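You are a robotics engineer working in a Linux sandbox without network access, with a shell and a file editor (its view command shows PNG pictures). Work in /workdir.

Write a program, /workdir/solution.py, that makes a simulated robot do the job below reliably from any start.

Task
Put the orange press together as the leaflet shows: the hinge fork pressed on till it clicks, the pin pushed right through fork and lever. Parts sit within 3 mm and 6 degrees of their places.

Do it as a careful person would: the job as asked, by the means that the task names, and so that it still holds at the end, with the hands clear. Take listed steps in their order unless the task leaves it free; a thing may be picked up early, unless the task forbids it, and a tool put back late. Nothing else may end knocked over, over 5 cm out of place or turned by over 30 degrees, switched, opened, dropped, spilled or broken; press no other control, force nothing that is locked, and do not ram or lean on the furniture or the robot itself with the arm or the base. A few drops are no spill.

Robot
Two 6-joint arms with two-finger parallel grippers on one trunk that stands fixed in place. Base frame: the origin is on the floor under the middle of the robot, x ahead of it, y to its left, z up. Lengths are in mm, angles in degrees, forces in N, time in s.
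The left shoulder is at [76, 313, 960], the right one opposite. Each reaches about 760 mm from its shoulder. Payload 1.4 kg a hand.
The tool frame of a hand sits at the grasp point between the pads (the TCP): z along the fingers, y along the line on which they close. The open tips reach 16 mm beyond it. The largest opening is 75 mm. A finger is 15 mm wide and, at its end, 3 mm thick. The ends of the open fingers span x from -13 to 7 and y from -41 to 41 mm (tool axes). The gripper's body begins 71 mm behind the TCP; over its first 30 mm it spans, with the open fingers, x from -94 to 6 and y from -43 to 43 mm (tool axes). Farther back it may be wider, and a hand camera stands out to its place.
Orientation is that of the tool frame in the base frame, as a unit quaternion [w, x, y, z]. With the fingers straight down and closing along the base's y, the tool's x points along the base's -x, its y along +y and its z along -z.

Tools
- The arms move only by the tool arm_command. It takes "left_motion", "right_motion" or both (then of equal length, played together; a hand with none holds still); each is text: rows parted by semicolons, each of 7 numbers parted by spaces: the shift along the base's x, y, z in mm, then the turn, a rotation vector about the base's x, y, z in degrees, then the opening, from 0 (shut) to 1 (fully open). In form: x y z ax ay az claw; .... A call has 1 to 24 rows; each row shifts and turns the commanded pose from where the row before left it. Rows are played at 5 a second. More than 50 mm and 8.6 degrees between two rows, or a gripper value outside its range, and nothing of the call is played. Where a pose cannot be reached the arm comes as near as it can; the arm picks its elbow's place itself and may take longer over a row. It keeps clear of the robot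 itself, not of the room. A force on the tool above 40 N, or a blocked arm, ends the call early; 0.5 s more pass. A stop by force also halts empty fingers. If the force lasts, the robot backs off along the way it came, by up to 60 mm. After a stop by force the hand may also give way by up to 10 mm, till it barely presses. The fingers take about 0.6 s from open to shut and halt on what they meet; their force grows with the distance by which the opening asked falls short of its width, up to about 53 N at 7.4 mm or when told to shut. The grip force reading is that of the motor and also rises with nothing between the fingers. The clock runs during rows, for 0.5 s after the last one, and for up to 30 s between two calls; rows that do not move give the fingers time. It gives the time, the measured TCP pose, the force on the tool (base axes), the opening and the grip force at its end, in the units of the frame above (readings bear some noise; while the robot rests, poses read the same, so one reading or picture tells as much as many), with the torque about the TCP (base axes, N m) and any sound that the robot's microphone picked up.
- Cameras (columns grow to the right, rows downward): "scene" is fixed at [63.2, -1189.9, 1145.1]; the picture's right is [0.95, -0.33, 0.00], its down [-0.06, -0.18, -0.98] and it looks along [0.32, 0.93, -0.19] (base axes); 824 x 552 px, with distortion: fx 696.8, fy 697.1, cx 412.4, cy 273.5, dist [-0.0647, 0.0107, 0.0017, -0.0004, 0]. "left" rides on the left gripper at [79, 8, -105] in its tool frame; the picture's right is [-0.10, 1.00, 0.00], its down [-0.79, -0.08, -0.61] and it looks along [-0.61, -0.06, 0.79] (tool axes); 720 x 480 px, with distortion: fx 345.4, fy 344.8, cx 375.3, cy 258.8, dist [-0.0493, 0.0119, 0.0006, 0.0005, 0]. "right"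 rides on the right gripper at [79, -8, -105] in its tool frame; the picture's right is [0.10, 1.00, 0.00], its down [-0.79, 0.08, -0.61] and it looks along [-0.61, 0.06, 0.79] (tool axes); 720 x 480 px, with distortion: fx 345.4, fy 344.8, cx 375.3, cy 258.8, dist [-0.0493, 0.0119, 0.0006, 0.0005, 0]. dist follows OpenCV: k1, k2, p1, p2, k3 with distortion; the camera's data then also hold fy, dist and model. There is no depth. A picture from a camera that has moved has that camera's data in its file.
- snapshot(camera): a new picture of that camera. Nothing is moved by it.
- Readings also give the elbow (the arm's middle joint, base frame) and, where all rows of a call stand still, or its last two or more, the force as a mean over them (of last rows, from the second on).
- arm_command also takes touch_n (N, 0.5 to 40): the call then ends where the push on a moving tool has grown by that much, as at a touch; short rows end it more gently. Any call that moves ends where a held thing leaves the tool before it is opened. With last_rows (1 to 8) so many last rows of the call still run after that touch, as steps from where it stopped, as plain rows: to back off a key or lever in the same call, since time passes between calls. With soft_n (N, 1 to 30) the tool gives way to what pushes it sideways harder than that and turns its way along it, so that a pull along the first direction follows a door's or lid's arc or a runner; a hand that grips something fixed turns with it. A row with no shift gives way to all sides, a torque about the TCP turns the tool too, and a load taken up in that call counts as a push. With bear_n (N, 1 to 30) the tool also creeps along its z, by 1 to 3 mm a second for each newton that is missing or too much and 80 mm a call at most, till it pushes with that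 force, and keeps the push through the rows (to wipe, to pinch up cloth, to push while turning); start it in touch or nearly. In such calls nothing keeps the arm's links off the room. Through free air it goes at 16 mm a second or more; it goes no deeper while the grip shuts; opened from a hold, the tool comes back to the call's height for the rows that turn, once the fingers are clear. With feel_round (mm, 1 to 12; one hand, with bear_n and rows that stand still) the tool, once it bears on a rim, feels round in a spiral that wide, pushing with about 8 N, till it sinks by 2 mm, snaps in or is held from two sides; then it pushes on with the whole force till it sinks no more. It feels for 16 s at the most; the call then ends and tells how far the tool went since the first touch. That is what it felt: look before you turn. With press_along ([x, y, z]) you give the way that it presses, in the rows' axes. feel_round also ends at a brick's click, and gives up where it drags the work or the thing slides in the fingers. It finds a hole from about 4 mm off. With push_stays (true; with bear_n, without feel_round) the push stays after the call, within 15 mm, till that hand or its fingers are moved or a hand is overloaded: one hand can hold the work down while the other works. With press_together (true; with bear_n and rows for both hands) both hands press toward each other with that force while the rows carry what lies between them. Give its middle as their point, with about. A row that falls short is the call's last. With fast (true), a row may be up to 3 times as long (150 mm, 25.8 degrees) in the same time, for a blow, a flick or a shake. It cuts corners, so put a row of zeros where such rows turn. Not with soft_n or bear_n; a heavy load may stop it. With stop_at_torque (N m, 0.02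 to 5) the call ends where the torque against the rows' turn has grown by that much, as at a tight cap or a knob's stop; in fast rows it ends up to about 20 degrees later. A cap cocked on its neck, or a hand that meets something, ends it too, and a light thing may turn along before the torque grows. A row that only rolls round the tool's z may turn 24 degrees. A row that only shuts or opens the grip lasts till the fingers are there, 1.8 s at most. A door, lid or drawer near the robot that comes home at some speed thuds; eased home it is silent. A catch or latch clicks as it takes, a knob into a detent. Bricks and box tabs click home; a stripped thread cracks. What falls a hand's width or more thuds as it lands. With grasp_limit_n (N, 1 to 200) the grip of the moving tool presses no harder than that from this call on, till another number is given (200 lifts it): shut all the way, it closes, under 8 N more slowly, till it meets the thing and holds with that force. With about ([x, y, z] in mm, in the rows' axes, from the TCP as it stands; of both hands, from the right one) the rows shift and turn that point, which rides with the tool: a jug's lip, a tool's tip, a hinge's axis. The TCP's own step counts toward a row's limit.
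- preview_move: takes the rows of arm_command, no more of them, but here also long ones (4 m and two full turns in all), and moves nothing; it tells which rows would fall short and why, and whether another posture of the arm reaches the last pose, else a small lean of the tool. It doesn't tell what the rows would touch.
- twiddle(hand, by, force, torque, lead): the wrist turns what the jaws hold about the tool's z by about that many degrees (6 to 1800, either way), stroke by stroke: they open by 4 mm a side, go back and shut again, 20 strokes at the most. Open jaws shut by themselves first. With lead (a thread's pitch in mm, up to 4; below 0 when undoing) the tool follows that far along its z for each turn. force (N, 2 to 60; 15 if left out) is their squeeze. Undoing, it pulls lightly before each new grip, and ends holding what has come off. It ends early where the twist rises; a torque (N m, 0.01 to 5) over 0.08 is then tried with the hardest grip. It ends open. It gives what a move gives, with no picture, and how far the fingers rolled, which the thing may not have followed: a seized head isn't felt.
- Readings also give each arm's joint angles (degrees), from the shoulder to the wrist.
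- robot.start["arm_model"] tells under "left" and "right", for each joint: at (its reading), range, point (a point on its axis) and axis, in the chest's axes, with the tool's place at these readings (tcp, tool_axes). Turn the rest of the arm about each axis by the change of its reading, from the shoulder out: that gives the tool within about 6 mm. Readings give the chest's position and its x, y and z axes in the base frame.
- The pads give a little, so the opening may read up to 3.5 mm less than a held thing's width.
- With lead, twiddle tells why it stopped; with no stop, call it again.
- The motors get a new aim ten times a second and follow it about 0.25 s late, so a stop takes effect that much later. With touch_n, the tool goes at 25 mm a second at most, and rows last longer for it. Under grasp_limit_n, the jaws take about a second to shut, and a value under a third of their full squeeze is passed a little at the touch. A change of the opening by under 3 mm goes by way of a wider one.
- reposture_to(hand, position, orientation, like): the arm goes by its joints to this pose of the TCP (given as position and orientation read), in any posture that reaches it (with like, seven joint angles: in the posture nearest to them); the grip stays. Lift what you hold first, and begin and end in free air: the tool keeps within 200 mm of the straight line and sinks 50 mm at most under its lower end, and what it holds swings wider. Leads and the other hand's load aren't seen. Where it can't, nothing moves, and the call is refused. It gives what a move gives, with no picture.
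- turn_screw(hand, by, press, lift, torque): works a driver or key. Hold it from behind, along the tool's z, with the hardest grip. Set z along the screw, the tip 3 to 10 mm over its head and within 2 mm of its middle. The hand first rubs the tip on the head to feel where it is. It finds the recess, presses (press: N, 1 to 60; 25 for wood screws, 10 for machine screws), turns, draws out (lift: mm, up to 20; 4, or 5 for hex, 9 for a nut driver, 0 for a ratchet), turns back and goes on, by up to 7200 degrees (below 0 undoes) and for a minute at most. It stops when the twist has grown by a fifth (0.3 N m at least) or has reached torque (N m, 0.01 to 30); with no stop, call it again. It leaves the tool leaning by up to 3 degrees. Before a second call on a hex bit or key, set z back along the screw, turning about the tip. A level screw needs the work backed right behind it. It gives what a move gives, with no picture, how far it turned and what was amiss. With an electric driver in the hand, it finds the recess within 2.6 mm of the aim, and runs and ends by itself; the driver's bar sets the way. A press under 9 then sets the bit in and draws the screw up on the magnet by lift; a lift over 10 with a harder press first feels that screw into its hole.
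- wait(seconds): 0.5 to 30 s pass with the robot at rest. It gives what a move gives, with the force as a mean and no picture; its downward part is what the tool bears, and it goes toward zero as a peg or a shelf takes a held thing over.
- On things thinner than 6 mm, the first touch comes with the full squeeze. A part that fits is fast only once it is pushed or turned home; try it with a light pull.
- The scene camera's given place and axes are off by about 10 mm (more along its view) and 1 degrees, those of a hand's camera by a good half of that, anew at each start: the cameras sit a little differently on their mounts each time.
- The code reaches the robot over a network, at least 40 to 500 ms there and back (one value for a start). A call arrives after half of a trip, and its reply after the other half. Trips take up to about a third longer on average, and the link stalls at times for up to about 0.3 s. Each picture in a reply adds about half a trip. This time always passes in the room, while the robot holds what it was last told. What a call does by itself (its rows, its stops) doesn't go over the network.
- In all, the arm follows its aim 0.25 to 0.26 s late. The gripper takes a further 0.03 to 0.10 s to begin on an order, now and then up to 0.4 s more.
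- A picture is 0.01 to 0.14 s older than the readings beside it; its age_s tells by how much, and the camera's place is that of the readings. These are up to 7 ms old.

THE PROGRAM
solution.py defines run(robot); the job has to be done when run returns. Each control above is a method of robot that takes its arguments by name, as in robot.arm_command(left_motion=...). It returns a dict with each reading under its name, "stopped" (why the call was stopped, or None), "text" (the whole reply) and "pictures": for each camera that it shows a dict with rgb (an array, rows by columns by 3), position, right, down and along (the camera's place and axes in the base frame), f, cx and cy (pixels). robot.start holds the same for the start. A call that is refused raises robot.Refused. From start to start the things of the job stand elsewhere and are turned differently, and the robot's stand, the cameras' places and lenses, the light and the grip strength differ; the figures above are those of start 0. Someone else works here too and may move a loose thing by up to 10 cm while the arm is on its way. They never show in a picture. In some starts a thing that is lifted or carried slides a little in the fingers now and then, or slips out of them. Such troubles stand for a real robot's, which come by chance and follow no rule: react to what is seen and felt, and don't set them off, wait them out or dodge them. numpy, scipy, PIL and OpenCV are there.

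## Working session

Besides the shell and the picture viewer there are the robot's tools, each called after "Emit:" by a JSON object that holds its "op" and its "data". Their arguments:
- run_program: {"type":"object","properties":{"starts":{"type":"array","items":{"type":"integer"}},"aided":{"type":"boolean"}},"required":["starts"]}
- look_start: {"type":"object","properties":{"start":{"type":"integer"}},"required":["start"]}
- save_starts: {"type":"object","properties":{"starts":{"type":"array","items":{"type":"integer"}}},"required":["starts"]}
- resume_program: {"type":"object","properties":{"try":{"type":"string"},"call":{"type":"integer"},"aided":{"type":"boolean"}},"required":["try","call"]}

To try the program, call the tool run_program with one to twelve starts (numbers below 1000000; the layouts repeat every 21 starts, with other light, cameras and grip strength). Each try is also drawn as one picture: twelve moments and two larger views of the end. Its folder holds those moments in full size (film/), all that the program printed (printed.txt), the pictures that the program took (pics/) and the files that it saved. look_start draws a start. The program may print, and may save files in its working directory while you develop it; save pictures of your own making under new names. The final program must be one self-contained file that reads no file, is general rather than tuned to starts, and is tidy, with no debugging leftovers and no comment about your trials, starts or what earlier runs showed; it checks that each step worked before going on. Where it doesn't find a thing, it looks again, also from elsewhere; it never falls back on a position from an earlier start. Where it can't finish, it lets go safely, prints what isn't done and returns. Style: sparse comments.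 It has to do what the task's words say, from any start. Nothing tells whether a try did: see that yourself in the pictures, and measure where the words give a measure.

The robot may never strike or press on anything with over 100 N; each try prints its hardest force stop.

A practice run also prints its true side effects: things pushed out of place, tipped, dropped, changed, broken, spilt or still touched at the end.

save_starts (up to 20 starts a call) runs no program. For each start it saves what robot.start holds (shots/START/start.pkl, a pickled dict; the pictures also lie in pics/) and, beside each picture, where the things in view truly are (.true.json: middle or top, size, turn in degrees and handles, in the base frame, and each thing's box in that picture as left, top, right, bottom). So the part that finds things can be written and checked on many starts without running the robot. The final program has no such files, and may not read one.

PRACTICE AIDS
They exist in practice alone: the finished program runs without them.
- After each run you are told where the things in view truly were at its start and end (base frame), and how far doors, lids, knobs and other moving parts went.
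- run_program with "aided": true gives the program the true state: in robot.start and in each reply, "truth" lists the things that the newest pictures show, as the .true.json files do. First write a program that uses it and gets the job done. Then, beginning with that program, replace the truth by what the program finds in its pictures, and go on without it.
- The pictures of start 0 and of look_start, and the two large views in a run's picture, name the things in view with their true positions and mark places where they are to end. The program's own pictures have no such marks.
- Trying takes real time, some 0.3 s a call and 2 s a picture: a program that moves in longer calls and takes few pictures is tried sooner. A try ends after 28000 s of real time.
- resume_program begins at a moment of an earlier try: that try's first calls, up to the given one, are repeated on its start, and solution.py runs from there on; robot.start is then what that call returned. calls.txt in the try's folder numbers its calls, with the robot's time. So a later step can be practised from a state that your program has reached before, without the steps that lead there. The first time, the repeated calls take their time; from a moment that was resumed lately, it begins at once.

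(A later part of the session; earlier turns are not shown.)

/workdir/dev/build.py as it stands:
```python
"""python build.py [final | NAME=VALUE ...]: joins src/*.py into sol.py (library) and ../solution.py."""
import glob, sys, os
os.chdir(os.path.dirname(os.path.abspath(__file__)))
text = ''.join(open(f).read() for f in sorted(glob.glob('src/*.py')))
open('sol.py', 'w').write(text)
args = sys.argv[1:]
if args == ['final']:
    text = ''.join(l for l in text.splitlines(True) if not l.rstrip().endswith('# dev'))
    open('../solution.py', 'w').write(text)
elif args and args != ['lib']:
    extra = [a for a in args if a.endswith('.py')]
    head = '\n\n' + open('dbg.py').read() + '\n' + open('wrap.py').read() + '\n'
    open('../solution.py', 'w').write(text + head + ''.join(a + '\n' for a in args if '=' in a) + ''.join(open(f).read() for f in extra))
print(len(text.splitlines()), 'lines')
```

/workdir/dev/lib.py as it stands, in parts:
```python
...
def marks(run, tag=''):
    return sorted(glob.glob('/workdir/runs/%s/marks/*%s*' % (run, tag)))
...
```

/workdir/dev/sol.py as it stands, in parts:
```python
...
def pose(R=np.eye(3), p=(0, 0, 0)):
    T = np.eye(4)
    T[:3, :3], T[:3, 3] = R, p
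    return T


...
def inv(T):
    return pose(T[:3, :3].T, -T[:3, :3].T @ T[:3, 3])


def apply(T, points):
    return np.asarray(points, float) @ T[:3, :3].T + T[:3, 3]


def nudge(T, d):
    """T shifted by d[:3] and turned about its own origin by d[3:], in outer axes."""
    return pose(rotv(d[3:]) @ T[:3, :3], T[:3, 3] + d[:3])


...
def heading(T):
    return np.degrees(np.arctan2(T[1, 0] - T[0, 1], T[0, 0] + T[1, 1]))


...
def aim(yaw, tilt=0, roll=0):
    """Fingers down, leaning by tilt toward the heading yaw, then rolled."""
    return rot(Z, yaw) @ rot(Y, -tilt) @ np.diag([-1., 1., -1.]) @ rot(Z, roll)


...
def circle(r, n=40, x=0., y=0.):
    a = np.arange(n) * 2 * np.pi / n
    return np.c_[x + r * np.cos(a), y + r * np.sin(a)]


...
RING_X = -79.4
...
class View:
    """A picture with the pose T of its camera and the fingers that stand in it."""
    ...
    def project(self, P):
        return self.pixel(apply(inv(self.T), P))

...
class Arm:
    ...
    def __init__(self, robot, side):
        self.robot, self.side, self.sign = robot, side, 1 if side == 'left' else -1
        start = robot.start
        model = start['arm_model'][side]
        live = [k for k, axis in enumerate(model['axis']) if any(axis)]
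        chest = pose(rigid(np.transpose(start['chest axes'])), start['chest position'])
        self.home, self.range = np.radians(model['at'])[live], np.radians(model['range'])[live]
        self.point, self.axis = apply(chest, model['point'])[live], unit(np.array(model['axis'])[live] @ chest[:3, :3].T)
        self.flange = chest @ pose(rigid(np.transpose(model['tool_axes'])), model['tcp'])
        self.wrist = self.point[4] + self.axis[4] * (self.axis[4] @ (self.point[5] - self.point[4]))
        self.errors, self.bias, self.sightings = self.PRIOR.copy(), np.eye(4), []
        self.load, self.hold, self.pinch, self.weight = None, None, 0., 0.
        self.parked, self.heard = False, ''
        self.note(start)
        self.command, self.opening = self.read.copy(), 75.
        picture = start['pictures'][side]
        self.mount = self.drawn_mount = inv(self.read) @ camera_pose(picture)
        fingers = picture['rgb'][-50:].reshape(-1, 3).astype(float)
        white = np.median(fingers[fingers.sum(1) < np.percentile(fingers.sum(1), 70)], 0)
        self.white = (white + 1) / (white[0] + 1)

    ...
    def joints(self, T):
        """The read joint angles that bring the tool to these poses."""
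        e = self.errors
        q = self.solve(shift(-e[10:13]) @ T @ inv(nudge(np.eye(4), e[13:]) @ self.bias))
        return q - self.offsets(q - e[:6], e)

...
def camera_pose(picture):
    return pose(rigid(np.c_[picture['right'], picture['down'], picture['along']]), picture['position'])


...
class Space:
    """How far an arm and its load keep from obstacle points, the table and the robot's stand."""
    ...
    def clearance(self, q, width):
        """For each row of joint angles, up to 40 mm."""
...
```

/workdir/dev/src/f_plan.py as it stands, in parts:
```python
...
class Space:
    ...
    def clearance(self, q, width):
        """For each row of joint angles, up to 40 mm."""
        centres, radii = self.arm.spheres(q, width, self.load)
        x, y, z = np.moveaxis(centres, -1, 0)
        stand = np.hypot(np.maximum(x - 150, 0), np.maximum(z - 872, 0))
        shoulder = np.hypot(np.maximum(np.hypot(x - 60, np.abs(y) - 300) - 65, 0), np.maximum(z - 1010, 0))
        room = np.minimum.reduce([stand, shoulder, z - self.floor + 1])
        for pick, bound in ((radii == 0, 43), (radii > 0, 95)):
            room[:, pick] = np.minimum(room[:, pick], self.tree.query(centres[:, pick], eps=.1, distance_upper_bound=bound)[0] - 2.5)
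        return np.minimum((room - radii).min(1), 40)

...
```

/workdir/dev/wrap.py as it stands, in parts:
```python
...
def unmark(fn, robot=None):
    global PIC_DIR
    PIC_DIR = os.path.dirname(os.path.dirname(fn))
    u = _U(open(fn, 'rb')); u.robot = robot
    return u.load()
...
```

```bash
cd /workdir/dev; cat src/j_job.py; cat t8.py; cat lib.py; cat tplan.py | head -50
```

```text
# ---------------------------------------------------------------- the job

HOVER = 10.


class Unsure(Exception):
    pass


class Job(Bench):
    def __init__(self, robot):
        super().__init__(robot)
        self.clicked = False

    def post_observer(self, name, leg):
        """Puts the free hand's camera where it sees the joint across the holding hand's line of sight."""
        arm, part, axis, goal = leg.arm, self.kit[name], self.axis(name), self.goal(name)
        eye, focus = self.other(arm), apply(goal, part.mouth) - axis * part.travel
        blind = focus - (arm.tool @ arm.mount)[:3, 3]
        tight = part.tight @ goal[:3, :3].T
        blind = unit(blind @ tight.T @ tight)
        q, cameras = viewpoints(eye, focus - 15 * Z, 170, 330, 2500, self.rng.integers(1 << 30))
        ray = focus - cameras[:, :3, 3]
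        score = 2 * norm(cross(unit(ray), blind), axis=1) - 2 * np.abs(unit(ray)[:, 2] + .4) - norm(ray, axis=1) / 250 - .1 * norm(q - eye.q, axis=1)
        seat = goal @ inv(arm.hold)
        way = [nudge(arm.tool, gap(arm.tool, seat) * t) for t in np.linspace(0, 1, 5)] + [backed(seat, leg.way_out, 55)]
        swept = [arm.skin(k) for k in arm.joints(np.array(way))]
        space = Space(eye, np.vstack([self.obstacles(), *swept]), floor=TABLE + 40)
        hand = [Body(arm.fingers, arm.tool)]
        picks = [k for k in np.argsort(-score)[:150] if space.clearance(q[k:k + 1], eye.width)[0] > 20][:20]
        for k in sorted(picks, key=lambda k: -score[k] - 2 * clarity(eye.imagine(cameras[k]), focus, 40, hand, False))[:4]:
            if self.move(eye, q[k]):
                return [arm, eye]
        return [arm]

    def measure(self, name, arms, far=False):
        """Fits a part and the press in fresh views; the first arm may hold the part. Returns the part's support."""
        body, built, arm = self.parts[name], self.built(), arms[0]
        views = [a.look() for a in arms]
        poses, hand = [v.T for v in views], Body(arm.fingers, arm.tool)
        others = self.bodies() + [hand]
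        for view in views if far else ():
            self.align(view)
        hand.T = views[0].T @ inv(arm.mount)
        if arm.load is body:
            body.T = hand.T @ arm.hold
        ties = [Tie(v, 2, .5, T=T) for v, T in zip(views, poses)] + [Tie(b, .6, .6) for b in built[1:]]
        ties += [self.in_hand(views[0], .6) if arm.load is body else steady(body, .5)]
        outlines, _ = fit([(v, b) for v in views for b in built + [body]], ties, others, (8, 5, 3, 2, 2))
        for view in views:
            if support([o for o in outlines if o.view is view]) > .4:
                view.arm.trust(view)
        if arm.load is body:
            arm.hold = inv(arm.tool) @ body.T
        log('measure', ' '.join('%.2f/%d' % (o.support(), len(o.P)) for o in outlines), *[gap(T, v.T)[:3] for v, T in zip(views, poses)]); shot('measure', outlines, body)  # dev
        return support([o for o in outlines if o.body is body])

    def track(self, name, arms, far=False):
        """The offset of the held part from its seat, as seen now."""
        if self.measure(name, arms, far) < .5:
            self.feel(arms[0])
            if self.measure(name, arms, True) < .35:
                raise Unsure
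        return self.offset(name)

    def short(self, name, arm, distance):
        """The tool pose that holds a part so far short of its seat."""
        return shifted(self.goal(name), -self.axis(name) * distance) @ inv(arm.hold)

    def poise(self, name, arms, aim):
        """Holds the mouth of a part just short of the seat's, off to the side by aim. Returns how far it has to go."""
        arm, part, R = arms[0], self.kit[name], self.goal(name)[:3, :3]
        weights = (.75 * part.tight.T @ part.tight + .25 * np.eye(3)) @ R.T
        for _ in range(3):
            T = shifted(self.short(name, arm, part.travel + 3), R @ aim)
            miss = arm.settle(T, .55, 14, R @ part.way, apply(arm.hold, part.mouth), weights)
            along, aside, tilt = self.track(name, arms)
            log('poised %.1f' % miss, '%.1f' % (along - part.travel), aside, '%.1f' % tilt)  # dev
            if norm(weights @ R @ (aside + aim)) < .8:
                break
        return along - part.travel

    def rub(self, name, arm, radius):
        """Goes round the commanded pose across the part's way, so that a chamfer may catch."""
        tight = self.kit[name].tight @ self.goal(name)[:3, :3].T
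        ring = circle(radius, 10)[:, :len(tight)] @ tight
        arm.play(arm.joints(np.array([shifted(arm.aimed, d) for d in [*ring, *ring[:2], 0 * Z]])))

    def enter(self, name, leg, arms):
        """Starts the held part on its way into the seat, trying round the place where it seems to be."""
        arm, part, axis = arms[0], self.kit[name], self.axis(name)
        for attempt in range(8):
            if attempt in (3, 6):
                arms[:] = self.post_observer(name, leg)
            aim = (attempt % 3 > 0) * 1.2 * np.array([np.cos(attempt * np.pi), np.sin(attempt * 2.)])[:len(part.tight)]
            ahead = self.poise(name, arms, aim @ part.tight)
            poised = shifted(arm.aimed, axis * ahead)
            for depth, radius in ((8, 0), (13, 4), (16, 7))[:len(part.tight) + 1]:
                arm.steer(shifted(poised, axis * depth), 2)
                if radius:
                    self.rub(name, arm, radius)
                along, aside, tilt = self.track(name, arms)
                log('entered', radius, '%.1f' % (along - part.travel), aside, '%.1f' % tilt, arm.force)  # dev
                if along < part.travel - 4:
                    return
                if norm(part.tight @ aside) > 2.5:
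                    break
        raise Unsure

    def push_home(self, name, leg, arms):
        """Pushes a part on, harder and with a rub where it sticks, until it is in its seat; the fork has to click."""
        arm, part, along, stalls = arms[0], self.kit[name], self.offset(name)[0], 0
        for _ in range(10):
            more = (5, 10, 14, 20, 30, 45)[stalls]
            T = self.short(name, arm, max(along - part.shove, -more))
            if arm.steer(shifted(T, self.goal(name)[:3, :3] @ part.stop * (3 + more) / 2), 6) == 'out of reach':
                arms[:] = self.post_observer(name, leg)
            elif stalls and along > 3:
                self.rub(name, arm, 2 + stalls)
            before, (along, aside, tilt) = along, self.track(name, arms, True)
            log('home', more, '%.1f' % along, aside, '%.1f' % tilt, arm.force, arm.heard)  # dev
            self.clicked |= name == 'fork' and along < 1.5 and ('snap' in arm.heard or more == 45)
            stalls += along > before - 5 or along < 3
            if stalls == 6 or (self.clicked if name == 'fork' else along < 1.5 and aside @ part.stop < .8):
                break
        if along > max(part.travel - 14, 5):
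            raise Unsure

    def fit_on(self, name, leg):
        arm, part, body = leg.arm, self.kit[name], self.parts[name]
        engaged, hover = self.engaged(name), part.travel + HOVER
        arm.hold, arm.heard = arm.hold @ part.twin(body.T if engaged else leg.target, self.goal(name)), ''
        body.T = arm.tool @ arm.hold
        if not engaged and not self.carry(arm, self.short(name, arm, hover) @ arm.hold):
            return False
        arms = self.post_observer(name, leg)
        mark('hover_' + name, (self, leg, arms))  # dev
        try:
            self.track(name, arms, True)
            if not engaged:
                self.enter(name, leg, arms)
            self.push_home(name, leg, arms)
        except Unsure:
            log('UNSURE')  # dev
            arm.steer(shifted(arm.tool, -self.axis(name) * max(hover + 15 - self.offset(name)[0], 10)))
            return False
        self.let_go(arm, leg.grasp.width + 14, leg.way_out)
        body.rest = None
        if self.measure(name, arms, True) < .4 or not self.in_seat(name):
            self.lose(name)
        return True

    def in_seat(self, name, slack=1.):
        along, aside, tilt = self.offset(name)
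        log('seat?', name, '%.1f' % along, aside, '%.1f' % tilt)  # dev
        return max(abs(along) / 2.2, norm(aside) / 2.5, tilt / 4.5) < slack and (self.clicked or name != 'fork')

    def advance(self, name):
        """One carry of a part toward its seat."""
        part, body, goal, engaged = self.kit[name], self.parts[name], self.goal(name), self.engaged(name)
        goals = [goal @ inv(part.twin(body.T, goal))] if engaged else [goal @ S for S in part.alike]
        leg = plan_leg(self.arms, part, body.T, goals, self.axis(name), iter(()) if engaged else self.spots(name),
                       self.obstacles(body), self.bodies(body), lambda arm: self.handicap(name, arm))
        if leg is None:
            raise Stuck(f'the {name} cannot be reached')
        log('leg', name, leg.arm.side, 'hops', leg.hops, 'cost %.1f' % leg.cost, 'grasp', leg.grasp.T[:3, 3], leg.grasp.T[:3, 1], leg.grasp.T[:3, 2], leg.way_in, leg.way_out)  # dev
        arm = leg.arm
        self.park(self.other(arm))
        if not self.take(name, leg):
            return
        if not engaged:
            arm.steer(backed(arm.aimed, leg.way_in, 45), 8)
        if not ((engaged or self.feel(arm)) and (self.fit_on if leg.final else self.set_down)(name, leg)):
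            self.put_back(name, leg)

    def mount(self, name):
        for _ in range(20):
            mark('plan_' + name, self)  # dev
            if name not in self.parts:
                self.seek(name)
            if self.in_seat(name):
                return self.seated.append(name)
            try:
                self.advance(name)
            except Dropped:
                log('DROPPED', name, apply(self.parts[name].T, self.parts[name].shape.middle))  # dev
                self.lose(name)
        raise Stuck(f'the {name} could not be fitted')

    def inspect(self):
        """Looks the press over from both sides, and strikes off the parts that are not in their seats."""
        middle, built = apply(self.base.T, (-50, 0, 110)), self.built()
        views = [self.look_at(arm, middle, 100, 230, 330, ignore=built, steep=.4) for arm in self.arms]
        views = [view for view in views if view is not None]
        for view in views:
            self.align(view)
        ties = [Tie(v, 2, .5) for v in views] + [Tie(b, 2, 2) for b in built[1:]]
        outlines, _ = fit([(v, b) for v in views for b in built], ties, self.bodies(), (8, 5, 3, 2, 2))
        shot('inspect', outlines)  # dev
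        for name in self.seated[:]:
            own = [o for o in outlines if o.body is self.parts[name]]
            log('inspect', name, '%.2f' % support(own), sum(len(o.P) for o in own))  # dev
            if CARRIERS.get(name) in self.missing() or sum(len(o.P) for o in own) > 40 and support(own) < .3:
                self.seated.remove(name)
                self.lose(name)
            elif not self.in_seat(name, 1.2):
                self.seated.remove(name)

    def work(self):
        if self.base is None:
            self.survey()
        for _ in range(12):
            name = self.missing()[0]
            self.mount(name)
            if name in ('fork', 'lever', 'pin'):
                self.inspect()
            if not self.missing():
                return
        raise Stuck('the parts do not stay in their seats')

    def leave(self):
        """Sets down what is still held, and takes the hands away."""
        for arm in self.arms:
            for name in [name for name, body in self.parts.items() if body is arm.load]:
                with suppress(Dropped):
                    self.put_away(name, arm)
        for arm in self.arms:
            self.park(arm)


def run(robot):
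    job = Job(robot)
    try:
        job.work()
    except (Stuck, robot.Refused) as trouble:
        print(f"Not done: {', '.join(job.missing())} ({trouble}).")
    finally:
        job.leave()
exec(open('lib.py').read())
import sys
src=open('src/f_plan.py').read()
i=src.index('def plan_leg'); j=src.index('def cheapest_route')
code=src[i:j].replace("        if best == np.inf:\n","        DBG.update(C=C,ways=ways,stations=stations,first=first,G=G,it=_)\n        if best == np.inf:\n").replace("    first, stop, bearable","    DBG['C0']=C.copy(); DBG['check']=check\n    first, stop, bearable")
exec(code)
for run,name in (('020_start46','ring'),('020_start56','pin')):
    job=unmark(marks(run,'plan_'+name)[-1]); DBG={}
    job.kit=make_kit()
    for n,b in job.parts.items(): b.shape=job.kit[n].shape
    part,body=job.kit[name],job.parts[name]
    t=time.time()
    leg=plan_leg(job.arms,part,body.T,[job.goal(name)@S for S in part.alike],job.axis(name),job.spots(name),job.obstacles(body),job.bodies(body),lambda arm:0)
    C0,C=DBG['C0'],DBG['C']; n=len(DBG['G'])
    print(run,leg and (leg.cost,leg.hops),'t %.0f'%(time.time()-t),'iters',DBG['it'],'start cells',np.isfinite(C0[0,:n]).sum(),np.isfinite(C0[0,n:]).sum(),'left',np.isfinite(C[0]).sum(),'goal cells',np.isfinite(C0[1:]).sum(),'left',np.isfinite(C[1:DBG['first']]).sum(),'stations',len(DBG['stations']))
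    for col in np.flatnonzero(np.isfinite(C0[0]))[:8]:
        arm=job.arms[col//n]; g=part.grasps[col%n]; T=body.T@g.T
        q=arm.joints(np.array([T,backed(T,0,25),backed(T,0,55),backed(T,3,55)]))
        print(arm.side,T[:3,3],T[:3,2],np.degrees(q[0]),arm.slack(q),Space(arm,job.obstacles(body)).clearance(q,g.open),Space(arm,apply(body.T,part.shape.cloud(3))).clearance(q,g.open))
    print(job.arms[1].errors[:6]*57.3)
import os
_d = os.path.dirname(os.path.abspath(__file__)) if '__file__' in globals() else '/workdir/dev'
for _f in ('sol.py', 'dbg.py', 'wrap.py'):
    exec(compile(open('/workdir/dev/' + _f).read(), '/workdir/dev/' + _f, 'exec'))
def marks(run, tag=''):
    return sorted(glob.glob('/workdir/runs/%s/marks/*%s*' % (run, tag)))
def overlay(v, bodies, scale=2/3, others=()):
    im = np.ascontiguousarray(v.rgb[..., ::-1]).copy()
    for b in bodies:
        o = Outline(v, b, [*bodies, *others])
        if len(o.P):
            for p in o.place()[1]: cv2.circle(im, tuple(np.rint(p * 16).astype(int)), 16, (255, 0, 0), -1, cv2.LINE_AA, 4)
    return cv2.resize(im[::-1, ::-1], None, fx=scale, fy=scale, interpolation=cv2.INTER_AREA)
import sys; sys.path.insert(0,'/workdir/dev')
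from sol import *
import pickle,time,json,glob
np.set_printoptions(precision=1,suppress=True,linewidth=170)
NAMES={'column sleeve':'sleeve','ring bracket':'ring','juice funnel':'funnel','cone strainer':'strainer','press lever':'lever','hinge pin':'pin','hinge fork':'fork'}
def truth(k,kit):
    th={}
    for f in glob.glob(f'/workdir/shots/{k}/pics/*.true.json'):
        for t in json.load(open(f))['things']: th[t['name']]=t
    out={}
    for n,m in NAMES.items():
        if n not in th: continue
        t=th[n]; out[m]=pose(rot(Z,t['yaw']),t['centre'])@shift(-kit[m].shape.middle)
        out[m][2,3]=TABLE+kit[m].rests[0][2,3]
    g=np.array(th['clay griddle']['centre'])
    base=pose(rot(Z,-135),(437,-150,740)) if k==14 else pose(rot(Z,-90),(g[0]+125,g[1]+482,740))
    return out,base@shift(62.5,0,0)
if __name__=='__main__':
  kit=make_kit(); B=base_shape(); L=leaflet_shape()
  for k in map(int,sys.argv[1:]):
    class R: start=pickle.load(open(f'/workdir/shots/{k}/start.pkl','rb'))
    arms=[Arm(R,s) for s in ('left','right')]
    T,base=truth(k,kit)
    line=f'{k} {base[:2,3]}'
    fixed=np.vstack([apply(base,B.cloud(4))]+[apply(base@shift(-62+d,115,0),L.cloud(12)) for d in (-100,100)])
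    for n,p in kit.items():
        if n not in T: line+=f' | {n} -'; T[n]=base@p.seat; continue
        obst=np.vstack([fixed]+[apply(T[m],kit[m].shape.cloud(4)) for m in T if m!=n])
        goals=[base@p.seat@pose(rot(Z,360/p.turns*j)) for j in range(p.turns)]
        spots=[pose(rot(Z,a),(x,y,TABLE))@shift(-p.anchor*[1,1,0])@p.rests[0] for x in range(300,560,60) for y in range(-330,340,60) for a in (range(0,360//p.turns,30))]
        way=p.way; p.way=base[:3,:3]@way
        t=time.time(); leg=plan_leg(arms,p,T[n],goals,spots,obst,lambda a:0); p.way=way
        if leg is None: line+=f' | {n} NONE'
        else: line+=f' | {n[:3]} {leg.arm.side[0]} h{leg.hops} c{leg.cost:.1f} t{np.degrees(np.arccos(-leg.grasp.T[2,2])):.0f} {time.time()-t:.0f}s'
        T[n]=goals[0]
    print(line,flush=True)
```

```bash
cd /workdir; ls shots/14/pics shots/4/pics; python - <<'E'
import json
for k in (4,14):
    import glob
    for f in sorted(glob.glob(f'/workdir/shots/{k}/pics/*scene*.true.json')):
        d=json.load(open(f)); 
        print(k,d.keys())
        for t in d['things']: print('  ',t['name'],t.get('centre'),t.get('size'),t.get('yaw'))
E
ls runs | tail -20
```

```text
shots/14/pics:
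000_left.json
000_left.png
000_left.true.json
000_right.json
000_right.png
000_right.true.json
000_scene.json
000_scene.png
000_scene.true.json

shots/4/pics:
000_left.json
000_left.png
000_left.true.json
000_right.json
000_right.png
000_right.true.json
000_scene.json
000_scene.png
000_scene.true.json
4 dict_keys(['time_s', 'things'])
   column sleeve [344.0, -228.0, 777.0] [27.0, 27.0, 74.0] -133.0
   ring bracket [717.0, -207.0, 757.0] [142.0, 95.0, 34.0] -47.0
   juice funnel [573.0, 373.0, 771.0] [92.0, 94.0, 62.0] 165.0
   cone strainer [438.0, 373.0, 765.0] [85.0, 86.0, 50.0] -95.0
   press lever [470.0, 235.0, 774.0] [216.0, 70.0, 69.0] 178.0
   hinge pin [443.0, -114.0, 749.0] [21.0, 58.0, 18.0] 174.0
   hinge fork [446.0, -249.0, 768.0] [36.0, 30.0, 55.0] 67.0
   clay griddle [440.0, -430.0, 755.0] [166.0, 163.0, 30.0] -70.0
   brazier base [491.0, -635.0, 799.0] [156.0, 183.0, 119.0] -90.0
   banana leaf tamale [240.0, 816.0, 760.0] [41.0, 32.0, 104.0] 2.0
   corn husk tamale [310.0, 816.0, 760.0] [41.0, 31.0, 104.0] 1.0
   pot frame [625.0, -410.0, 750.0] [156.0, 156.0, 21.0] -90.0
   banana leaf tamale [378.0, 816.0, 760.0] [41.0, 32.0, 104.0] 2.0
14 dict_keys(['time_s', 'things'])
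   column sleeve [412.0, -18.0, 777.0] [27.0, 27.0, 74.0] -108.0
   ring bracket [302.0, -324.0, 757.0] [142.0, 95.0, 34.0] 173.0
   juice funnel [654.0, -16.0, 771.0] [92.0, 94.0, 62.0] -50.0
   cone strainer [598.0, 232.0, 765.0] [85.0, 86.0, 50.0] 7.0
   press lever [470.0, 51.0, 774.0] [216.0, 70.0, 69.0] 131.0
   hinge pin [212.0, -170.0, 749.0] [21.0, 58.0, 18.0] -106.0
   hinge fork [334.0, -90.0, 768.0] [36.0, 30.0, 55.0] 21.0
   orange press base [437.0, -150.0, 812.0] [185.0, 125.0, 145.0] -135.0
   orange press leaflet [617.0, -300.0, 873.0] [420.0, 193.0, 265.0] -135.0
016_start2
016_start5
016_start7
016_start8
017_start5
018_start8
019_start21
019_start24
019_start25
019_start34
019_start35
019_start40
020_start22
020_start23
020_start26
020_start27
020_start28
020_start29
020_start46
020_start56
```

View /workdir/shots/14/pics/000_scene.png

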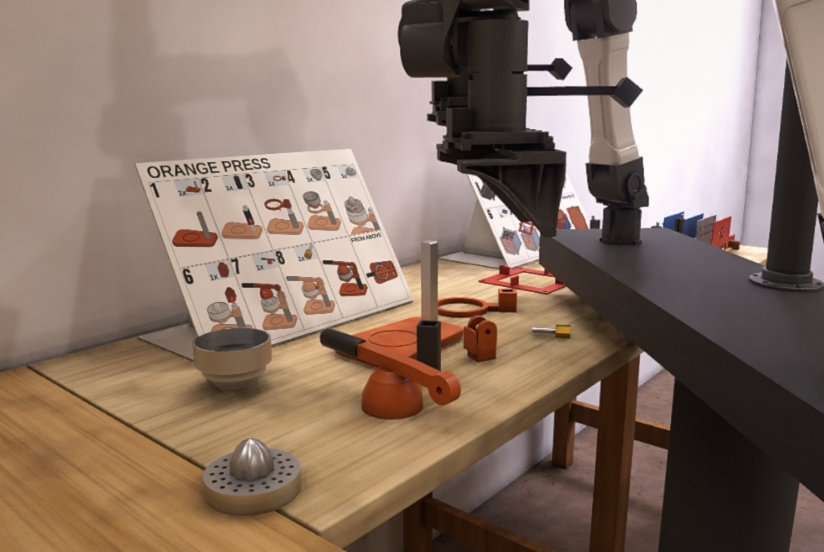

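```bash
cd /workdir/dev; cat > t9.py <<'E'
exec(open('lib.py').read())
import pickle
ims=[]
for k in (14,0,4,9):
    s=pickle.load(open(f'/workdir/shots/{k}/start.pkl','rb'))
    p=s['pictures']['scene']
    v=View(p,camera_pose(p))
    im=np.ascontiguousarray(p['rgb'][...,::-1]).copy()
    im=np.clip(255*(im/255.)**.6,0,255).astype(np.uint8)
    for x,z,c in ((150,872,(0,255,0)),(150,820,(0,0,255)),(-130,872,(255,0,0))):
        P=np.c_[np.full(60,x),np.linspace(-450,450,60),np.full(60,z)]
        C=apply(inv(v.T),P); ok=C[:,2]>100
        for q in v.project(P[ok]): cv2.circle(im,tuple(np.rint(q).astype(int)),1,c,-1)
    print(k,p['position'],p['along'],s['chest position'])
    ims.append(im)
cv2.imwrite('/tmp/a.png',np.vstack([np.hstack(ims[:2]),np.hstack(ims[2:])]))
E
python t9.py
```

```text
14 [ 493.3  807.7 1072.5] [-0.1 -1.  -0.2] [-0.2, 0.1, 960.2]
0 [   63.2 -1189.9  1145.1] [ 0.3  0.9 -0.2] [-0.1, 0.1, 959.9]
4 [-499.8  816.9 1289.9] [ 0.7 -0.6 -0.3] [0.0, -0.0, 960.1]
9 [ 123.5  913.3 1075.1] [ 0.4 -0.9 -0.2] [-0.0, 0.0, 960.1]
```

View /tmp/a.png

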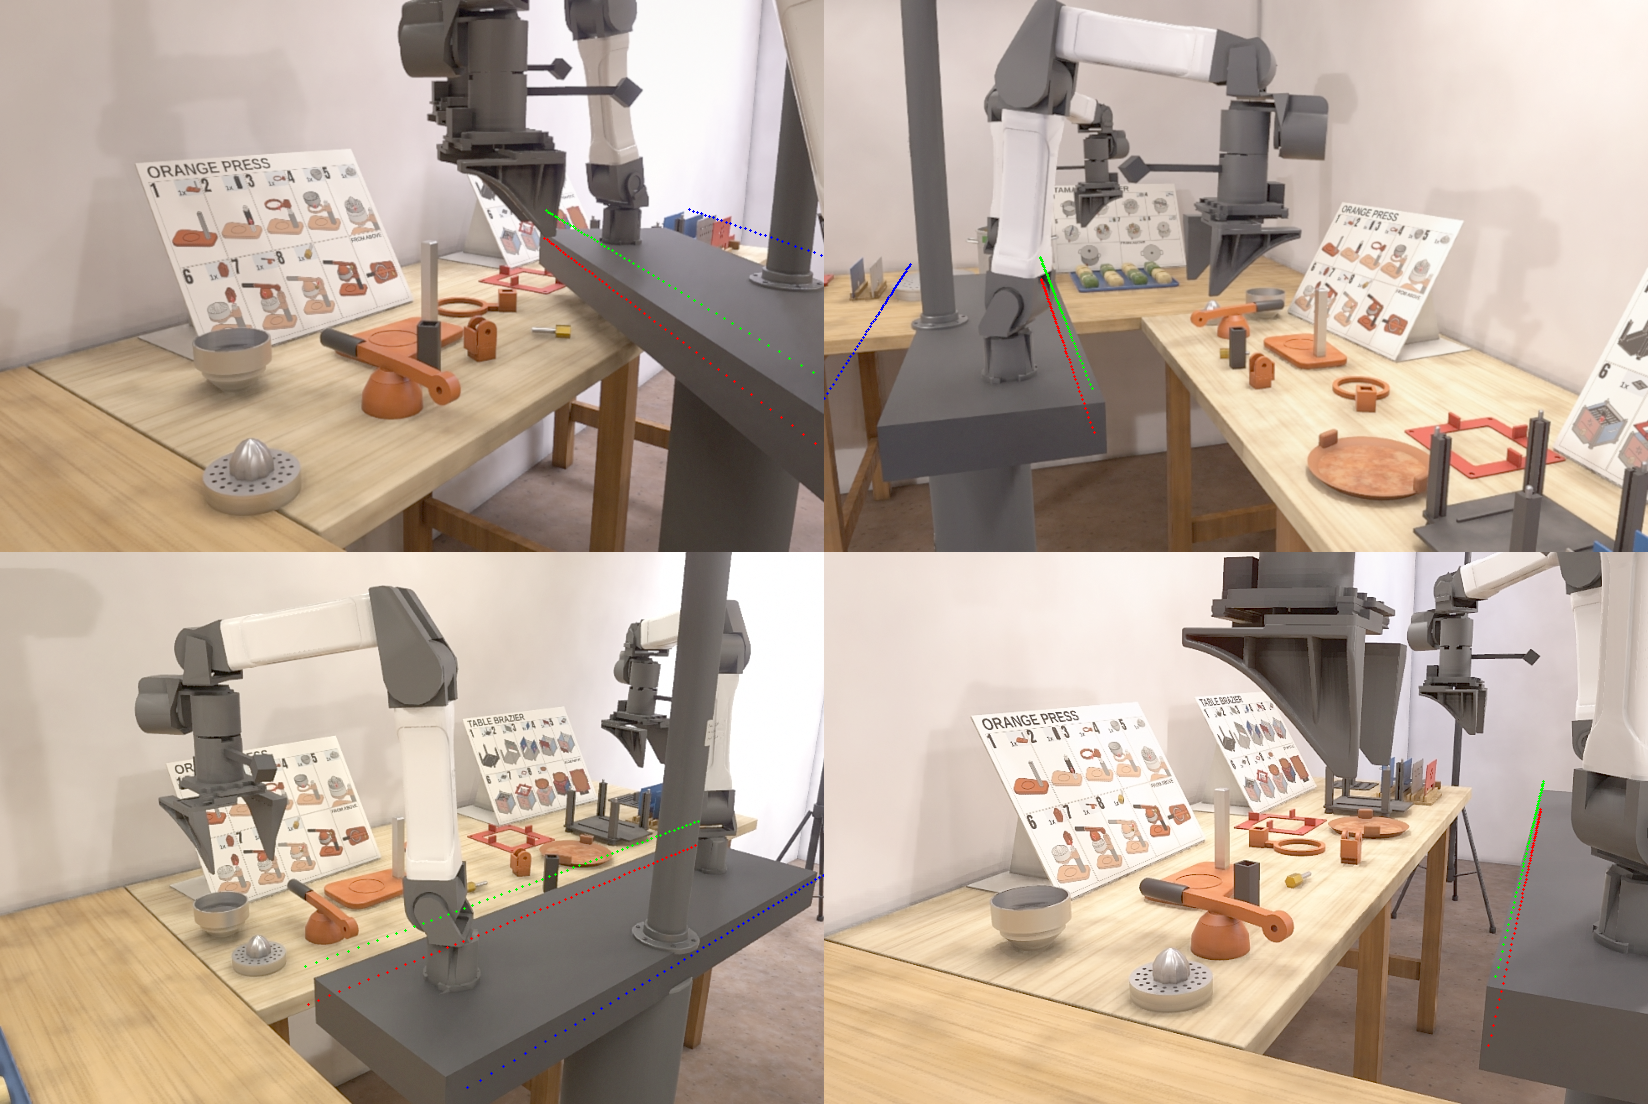

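```bash
cd /workdir/dev; cat > t9.py <<'E'
exec(open('lib.py').read())
import pickle
V={}
for k in (14,0,4,9):
    s=pickle.load(open(f'/workdir/shots/{k}/start.pkl','rb'))
    p=s['pictures']['scene']; V[k]=View(p,camera_pose(p))
obs=[(4,'flt',315,427),(4,'flb',316,473),(4,'blt',446,524),(4,'brt',815,322),(9,'flt',662,436),(9,'flb',656,514),(9,'frt',717,239),(0,'frt',281,403),(0,'frb',281,452),(0,'brt',54,428),(0,'brb',58,479),(0,'flt',236,275),(14,'frt',540,232),(14,'frb',541,262)]
def res(x):
    out=[]
    for k,c,u,v in obs:
        P=np.array([[x[0] if c[0]=='f' else x[1], x[2] if c[1]=='l' else -x[2], x[3] if c[2]=='t' else x[4]]])
        i=5+3*[14,0,4,9].index(k)
        T=V[k].T; V[k].T=nudge(T,np.r_[0,0,0,np.radians(x[i:i+3])])
        out+=list(V[k].project(P)[0]-[u,v]); V[k].T=T
    return np.r_[np.array(out)/4,x[5:]/.7]
r=least_squares(res,np.r_[150,-100,450,830,770,np.zeros(12)]); print(r.x,r.fun[:28]*4)
s=pickle.load(open(f'/workdir/shots/0/start.pkl','rb'))
print(s['arm_model']['left'])
E
python t9.py
```

```text
[157.2 -82.9 431.5 851.5 790.6  -0.6   0.2  -0.2   0.3  -0.3   0.9  -0.5  -0.2   0.1   0.2   0.    0.2] [ 0.4  0.5  1.5 -2.7  0.4  2.1 -1.9 -1.   1.1  0.8 -0.5 -1.  -1.   0.6  0.9  0.4  2.7  1.1 -0.9 -0.5  1.1  2.  -5.5 -4.1  1.5 -1.9 -1.   0.4]
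{'at': [-39.25, 4.65, 0.0, 102.63, 72.31, 90.71, -39.15], 'range': [[-148.0, 173.0], [-88.0, 118.0], [0.0, 0.0], [2.0, 175.0], [-88.0, 88.0], [2.0, 178.0], [-118.0, 118.0]], 'point': [[60.0, 300.0, -40.9], [75.5, 312.6, 0.0], [75.5, 312.6, 0.0], [92.1, 326.2, 263.1], [287.0, 485.5, 247.6], [318.0, 510.8, 173.9], [287.3, 486.3, 138.4]], 'axis': [[0.0, 0.0, -1.0], [-0.6327, 0.7744, 0.0], [0.0, 0.0, 0.0], [-0.6327, 0.7744, 0.0], [-0.6327, 0.7744, 0.0], [0.7743, 0.6327, 0.0072], [0.0023, -0.0141, 0.9999]], 'slides': [False, False, False, False, False, False, False], 'tcp': [243.0, 488.1, 7.5], 'tool_axes': [[-1.0, -0.0019, 0.0023], [-0.0018, 0.9999, 0.0141], [-0.0023, 0.0141, -0.9999]]}
```

```bash
cd /workdir/dev; sed -i 's/np.maximum(x - 150, 0), np.maximum(z - 872, 0)/np.maximum(x - 162, 0), np.maximum(z - 855, 0)/' src/f_plan.py; python build.py lib; sed -i 's/\[:8\]:/[:30]:/' t8.py; python t8.py; grep -n "" /workdir/runs/020_start56/log.txt | tail -20
```

```text
1966 lines
020_start46 None t 0 iters 0 start cells 0 0 left 0 goal cells 12 left 12 stations 2
[-0.9 -0.9  0.6  0.2 -1.6  0.7]
020_start56 (7.7566, 2) t 3 iters 49 start cells 10 6 left 3 goal cells 246 left 237 stations 581
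left [ 188.1 -173.6  757.1] [-0. -0. -1.] [70.1 68.8 48.  63.5 91.9 51.8] [22.  20.1 15.2 15.3] [-11.5   6.3   8.6   8.8] [-11.5   6.3   8.6   8.8]
left [ 186.7 -173.2  758.2] [ 0.2 -0.1 -1. ] [ 73.   60.5  63.1  51.1 100.3  54.3] [36.9 33.1 28.  29. ] [-26.   -1.9   1.4   0. ] [-26.   -1.9   1.4   0. ]
left [ 183.2 -172.2  758. ] [ 0.3 -0.1 -0.9] [  86.1   53.5   84.9   34.5  111.1 -113.3] [4.7 4.7 4.7 6.4] [-40.  -21.5  -7.6  -9.5] [-40.  -21.5  -7.6  -9.5]
left [ 185.  -172.7  758.7] [ 0.3 -0.1 -0.9] [ 76.1  55.   74.   40.8 109.2  56.4] [47.2 43.3 38.2 39.4] [-26.  -20.7   0.    0. ] [-26.  -20.7   0.    0. ]
left [ 181.6 -171.7  757.7] [ 0.5 -0.1 -0.9] [  89.1   54.2   89.    27.2  121.  -111.6] [6.4 6.4 6.4 9.4] [-40. -37. -21. -21.] [-40. -37. -21. -21.]
left [ 183.2 -172.2  758.7] [ 0.5 -0.1 -0.9] [ 79.5  51.4  82.6  31.6 118.6  57.9] [47.4 47.4 47.4 46.8] [-26.  -26.  -12.3 -16.5] [-26.  -26.  -12.3 -16.5]
left [ 180.1 -171.3  756.8] [ 0.6 -0.2 -0.8] [  91.8   56.5   91.5   20.2  130.9 -110.6] [ 7.4  7.4  7.4 11.9] [-40.1 -40.  -25.3 -32.7] [-40.1 -40.  -25.3 -32.7]
left [ 181.6 -171.7  758.1] [ 0.6 -0.2 -0.8] [ 82.9  49.6  89.4  22.8 128.3  58.8] [37.7 37.7 37.7 36.7] [-26. -26. -26. -26.] [-26. -26. -26. -26.]
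left [ 178.9 -171.   755.5] [ 0.7 -0.2 -0.6] [  93.9   60.    92.7   13.1  140.9 -110.7] [ 7.3  7.3  7.3 13.9] [-52.  -40.7 -40.  -40. ] [-52.  -40.7 -40.  -40. ]
left [ 180.2 -171.3  757. ] [ 0.7 -0.2 -0.6] [ 86.2  49.5  94.7  13.9 138.2  58.7] [27.8 27.8 27.8 26.4] [-32. -26. -26. -26.] [-32. -26. -26. -26.]
right [ 195.3 -175.7  755.4] [-0.7  0.2 -0.6] [ 16.5  55.3 113.2  55.1  64.5  23.1] [32.9 29.4 24.7 20.5] [-47.3 -48.  -47.7 -43.7] [-14.9  10.1  10.1  28.2]
right [ 194.1 -175.4  756.8] [-0.6  0.2 -0.8] [ 18.3  45.8 121.8  45.5  67.5  28.3] [29.2 28.5 28.5 29.6] [-44.6 -45.1 -49.5 -51.8] [ 2.3 10.  10.  36.8]
right [ 192.7 -175.   757.6] [-0.5  0.1 -0.9] [ 20.9  36.5 130.1  36.3  71.2  33.6] [20.9 20.9 21.7 26.4] [-27.2 -30.5 -29.  -49.5] [ 2.7 10.  10.  30.5]
right [ 191.1 -174.5  758. ] [-0.3  0.1 -0.9] [ 24.4  27.7 138.1  27.7  75.7  39.2] [12.9 13.5 15.1 18. ] [-5.9 -6.   4.8 -8.9] [ 3.1 10.3 10.3 24.2]
right [ 189.5 -174.   757.8] [-0.2  0.  -1. ] [ 29.   19.6 145.5  19.8  81.3  45.1] [ 5.5  6.7  9.  10.2] [ 2.2 11.  11.  18.1] [ 2.2 11.  11.  18.1]
right [ 178.9 -171.   755.5] [ 0.7 -0.2 -0.6] [ 99.7  44.1 147.4  13.6 131.7 -52.9] [3.6 2.1 1.3 7.5] [-52. -52. -40. -52.] [-52. -52. -40. -52.]
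[-1.2 -0.4  0.3  2.1  1.5 -1.1]
429:[766 1118s] measure 1.00/33 0.00/0 0.87/6 0.97/101 0.00/0 0.94/155 0.79/214 0.98/108 0.95/34 0.70/86 0.88/55 1.00/1 0.79/125 0.59/101 [-0.1  0.1 -0.1] [-0.3 -0.2 -0.1]
430:[766 1118s] home 20 -1.3 [ 0.8 -0.6  0. ] 0.4 [0.2 2.9 5.6] 
431:[769 1122s] measure 1.00/28 0.00/0 0.83/7 0.96/92 0.00/0 0.94/184 0.69/221 0.98/108 0.98/34 0.72/84 0.91/55 0.99/1 0.80/132 0.67/96 [-0.2 -0.   0.3] [-0.   0.2 -0.1]
432:[769 1122s] home 30 -2.2 [ 0.4 -0.5  0. ] 0.9 [0.8 1.6 9.7] 
433:[774 1129s] measure 0.99/27 0.00/0 0.80/18 0.97/131 0.00/0 0.94/51 0.81/332 0.97/106 0.95/34 0.72/82 0.94/54 0.98/1 0.81/133 0.69/151 [ 0.7 -1.4 -1.3] [-0.1 -0.6 -0.6]
434:[774 1129s] seat? lever -0.3 [ 0.7 -0.7  0. ] 1.0
435:[774 1129s] seat? lever -0.3 [ 0.7 -0.7  0. ] 1.0
436:[778 1136s] inspect sleeve 0.75 51
437:[778 1136s] seat? sleeve 0.4 [-0.5 -0.3  0. ] 0.9
438:[778 1136s] inspect ring 0.86 160
439:[778 1136s] seat? ring -0.2 [0.2 0.  0. ] 1.5
440:[778 1136s] inspect funnel 0.89 212
441:[778 1136s] seat? funnel 0.3 [ 0.6 -1.4  0. ] 1.1
442:[778 1136s] inspect strainer 0.00 0
443:[778 1136s] seat? strainer -0.3 [0.2 0.1 0. ] 1.4
444:[778 1136s] inspect fork 0.79 283
445:[778 1136s] seat? fork -0.3 [0.5 0.1 0. ] 0.7
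446:[778 1136s] inspect lever 0.75 492
447:[778 1136s] seat? lever 0.6 [ 1.8 -0.8  0. ] 1.9
448:[778 1136s] seat? pin 139.8 [-96.3   0.  157.8] 30.0
```

```bash
cd /workdir/dev; cat > t9.py <<'E'
exec(open('lib.py').read())
job=unmark(marks('020_start46','plan_ring')[-1])
arm=job.arms[1]
print(job.parts['ring'].T[:3,3], heading(job.parts['ring'].T), apply(job.parts['ring'].T,(RING_X,0,0)))
for tilt in range(0,91,10):
    out=[]
    for el in (29,20,12,6):
        r=np.arange(400,800,2.)
        T=np.array([pose(aim(0,tilt),(60+x,-300,755)) for x in r])
        q=arm.joints(T)
        ok=np.degrees(q[:,2])>el
        out.append((r[ok].max(), np.degrees(q[ok][-1,[1,3]]).round()))
    print(tilt,out, Space(arm,np.array([[2000.,0,0]])).clearance(q[ok][-1:],30))
E
python t9.py; cat /workdir/runs/020_start46/log.txt | tail -8; ls /workdir/runs/020_start46/film
```

```text
[ 754.5 -248.1  739.8] -46.40712740818421 [ 699.8 -190.6  739.2]
0 [(484.0, array([77., 71.])), (488.0, array([80., 74.])), (798.0, array([88., 79.])), (798.0, array([88., 79.]))] [-13.2]
10 [(526.0, array([76., 61.])), (530.0, array([80., 64.])), (798.0, array([87., 69.])), (798.0, array([87., 69.]))] [-14.4]
20 [(570.0, array([78., 51.])), (574.0, array([82., 55.])), (798.0, array([87., 59.])), (798.0, array([87., 59.]))] [-12.4]
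30 [(612.0, array([79., 40.])), (616.0, array([83., 44.])), (798.0, array([88., 48.])), (798.0, array([88., 48.]))] [-8.]
40 [(652.0, array([81., 28.])), (656.0, array([86., 33.])), (798.0, array([89., 36.])), (798.0, array([89., 36.]))] [-2.6]
50 [(686.0, array([83., 15.])), (690.0, array([87., 19.])), (798.0, array([91., 24.])), (798.0, array([91., 24.]))] [-0.3]
60 [(714.0, array([86.,  1.])), (718.0, array([90.,  4.])), (798.0, array([94., 11.])), (798.0, array([94., 11.]))] [-21.6]
70 [(734.0, array([ 90., -13.])), (740.0, array([96., -7.])), (798.0, array([98., -3.])), (798.0, array([98., -3.]))] [-43.6]
80 [(746.0, array([ 95., -27.])), (750.0, array([ 99., -23.])), (798.0, array([102., -17.])), (798.0, array([102., -17.]))] [-64.7]
90 [(746.0, array([100., -41.])), (750.0, array([104., -37.])), (798.0, array([107., -31.])), (798.0, array([107., -31.]))] [-82.3]
[112 229s] measure 0.95/171 0.86/133 0.96/93 0.99/39 [-0.3 -0.3 -0.2] [-0.  -0.4 -0.1]
[112 229s] home 5 17.8 [ 0.3 -0.3  0. ] 0.8 [-0.6  0.1  2.1] 
[115 232s] measure 0.95/210 0.77/133 1.00/75 0.92/28 [-0.5  0.  -1.2] [-0.4  0.2 -0. ]
[115 232s] home 5 -0.5 [ 0.2 -0.1  0. ] 0.5 [0.7 0.8 1.8] 
[120 238s] measure 0.93/153 0.85/158 0.99/78 0.92/64 [ 0.6  0.  -0.4] [-0.1 -0.3  0.5]
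[120 238s] seat? sleeve -0.2 [ 0.3 -0.3  0. ] 0.3
[120 238s] seat? sleeve -0.2 [ 0.3 -0.3  0. ] 0.3
[120 238s] seat? ring -89.9 [-236.6 -191.8    0. ] 43.8
00_0s.png
01_25s.png
02_39s.png
03_58s.png
04_72s.png
05_95s.png
06_110s.png
07_149s.png
08_170s.png
09_201s.png
10_223s.png
11_249s.png
```

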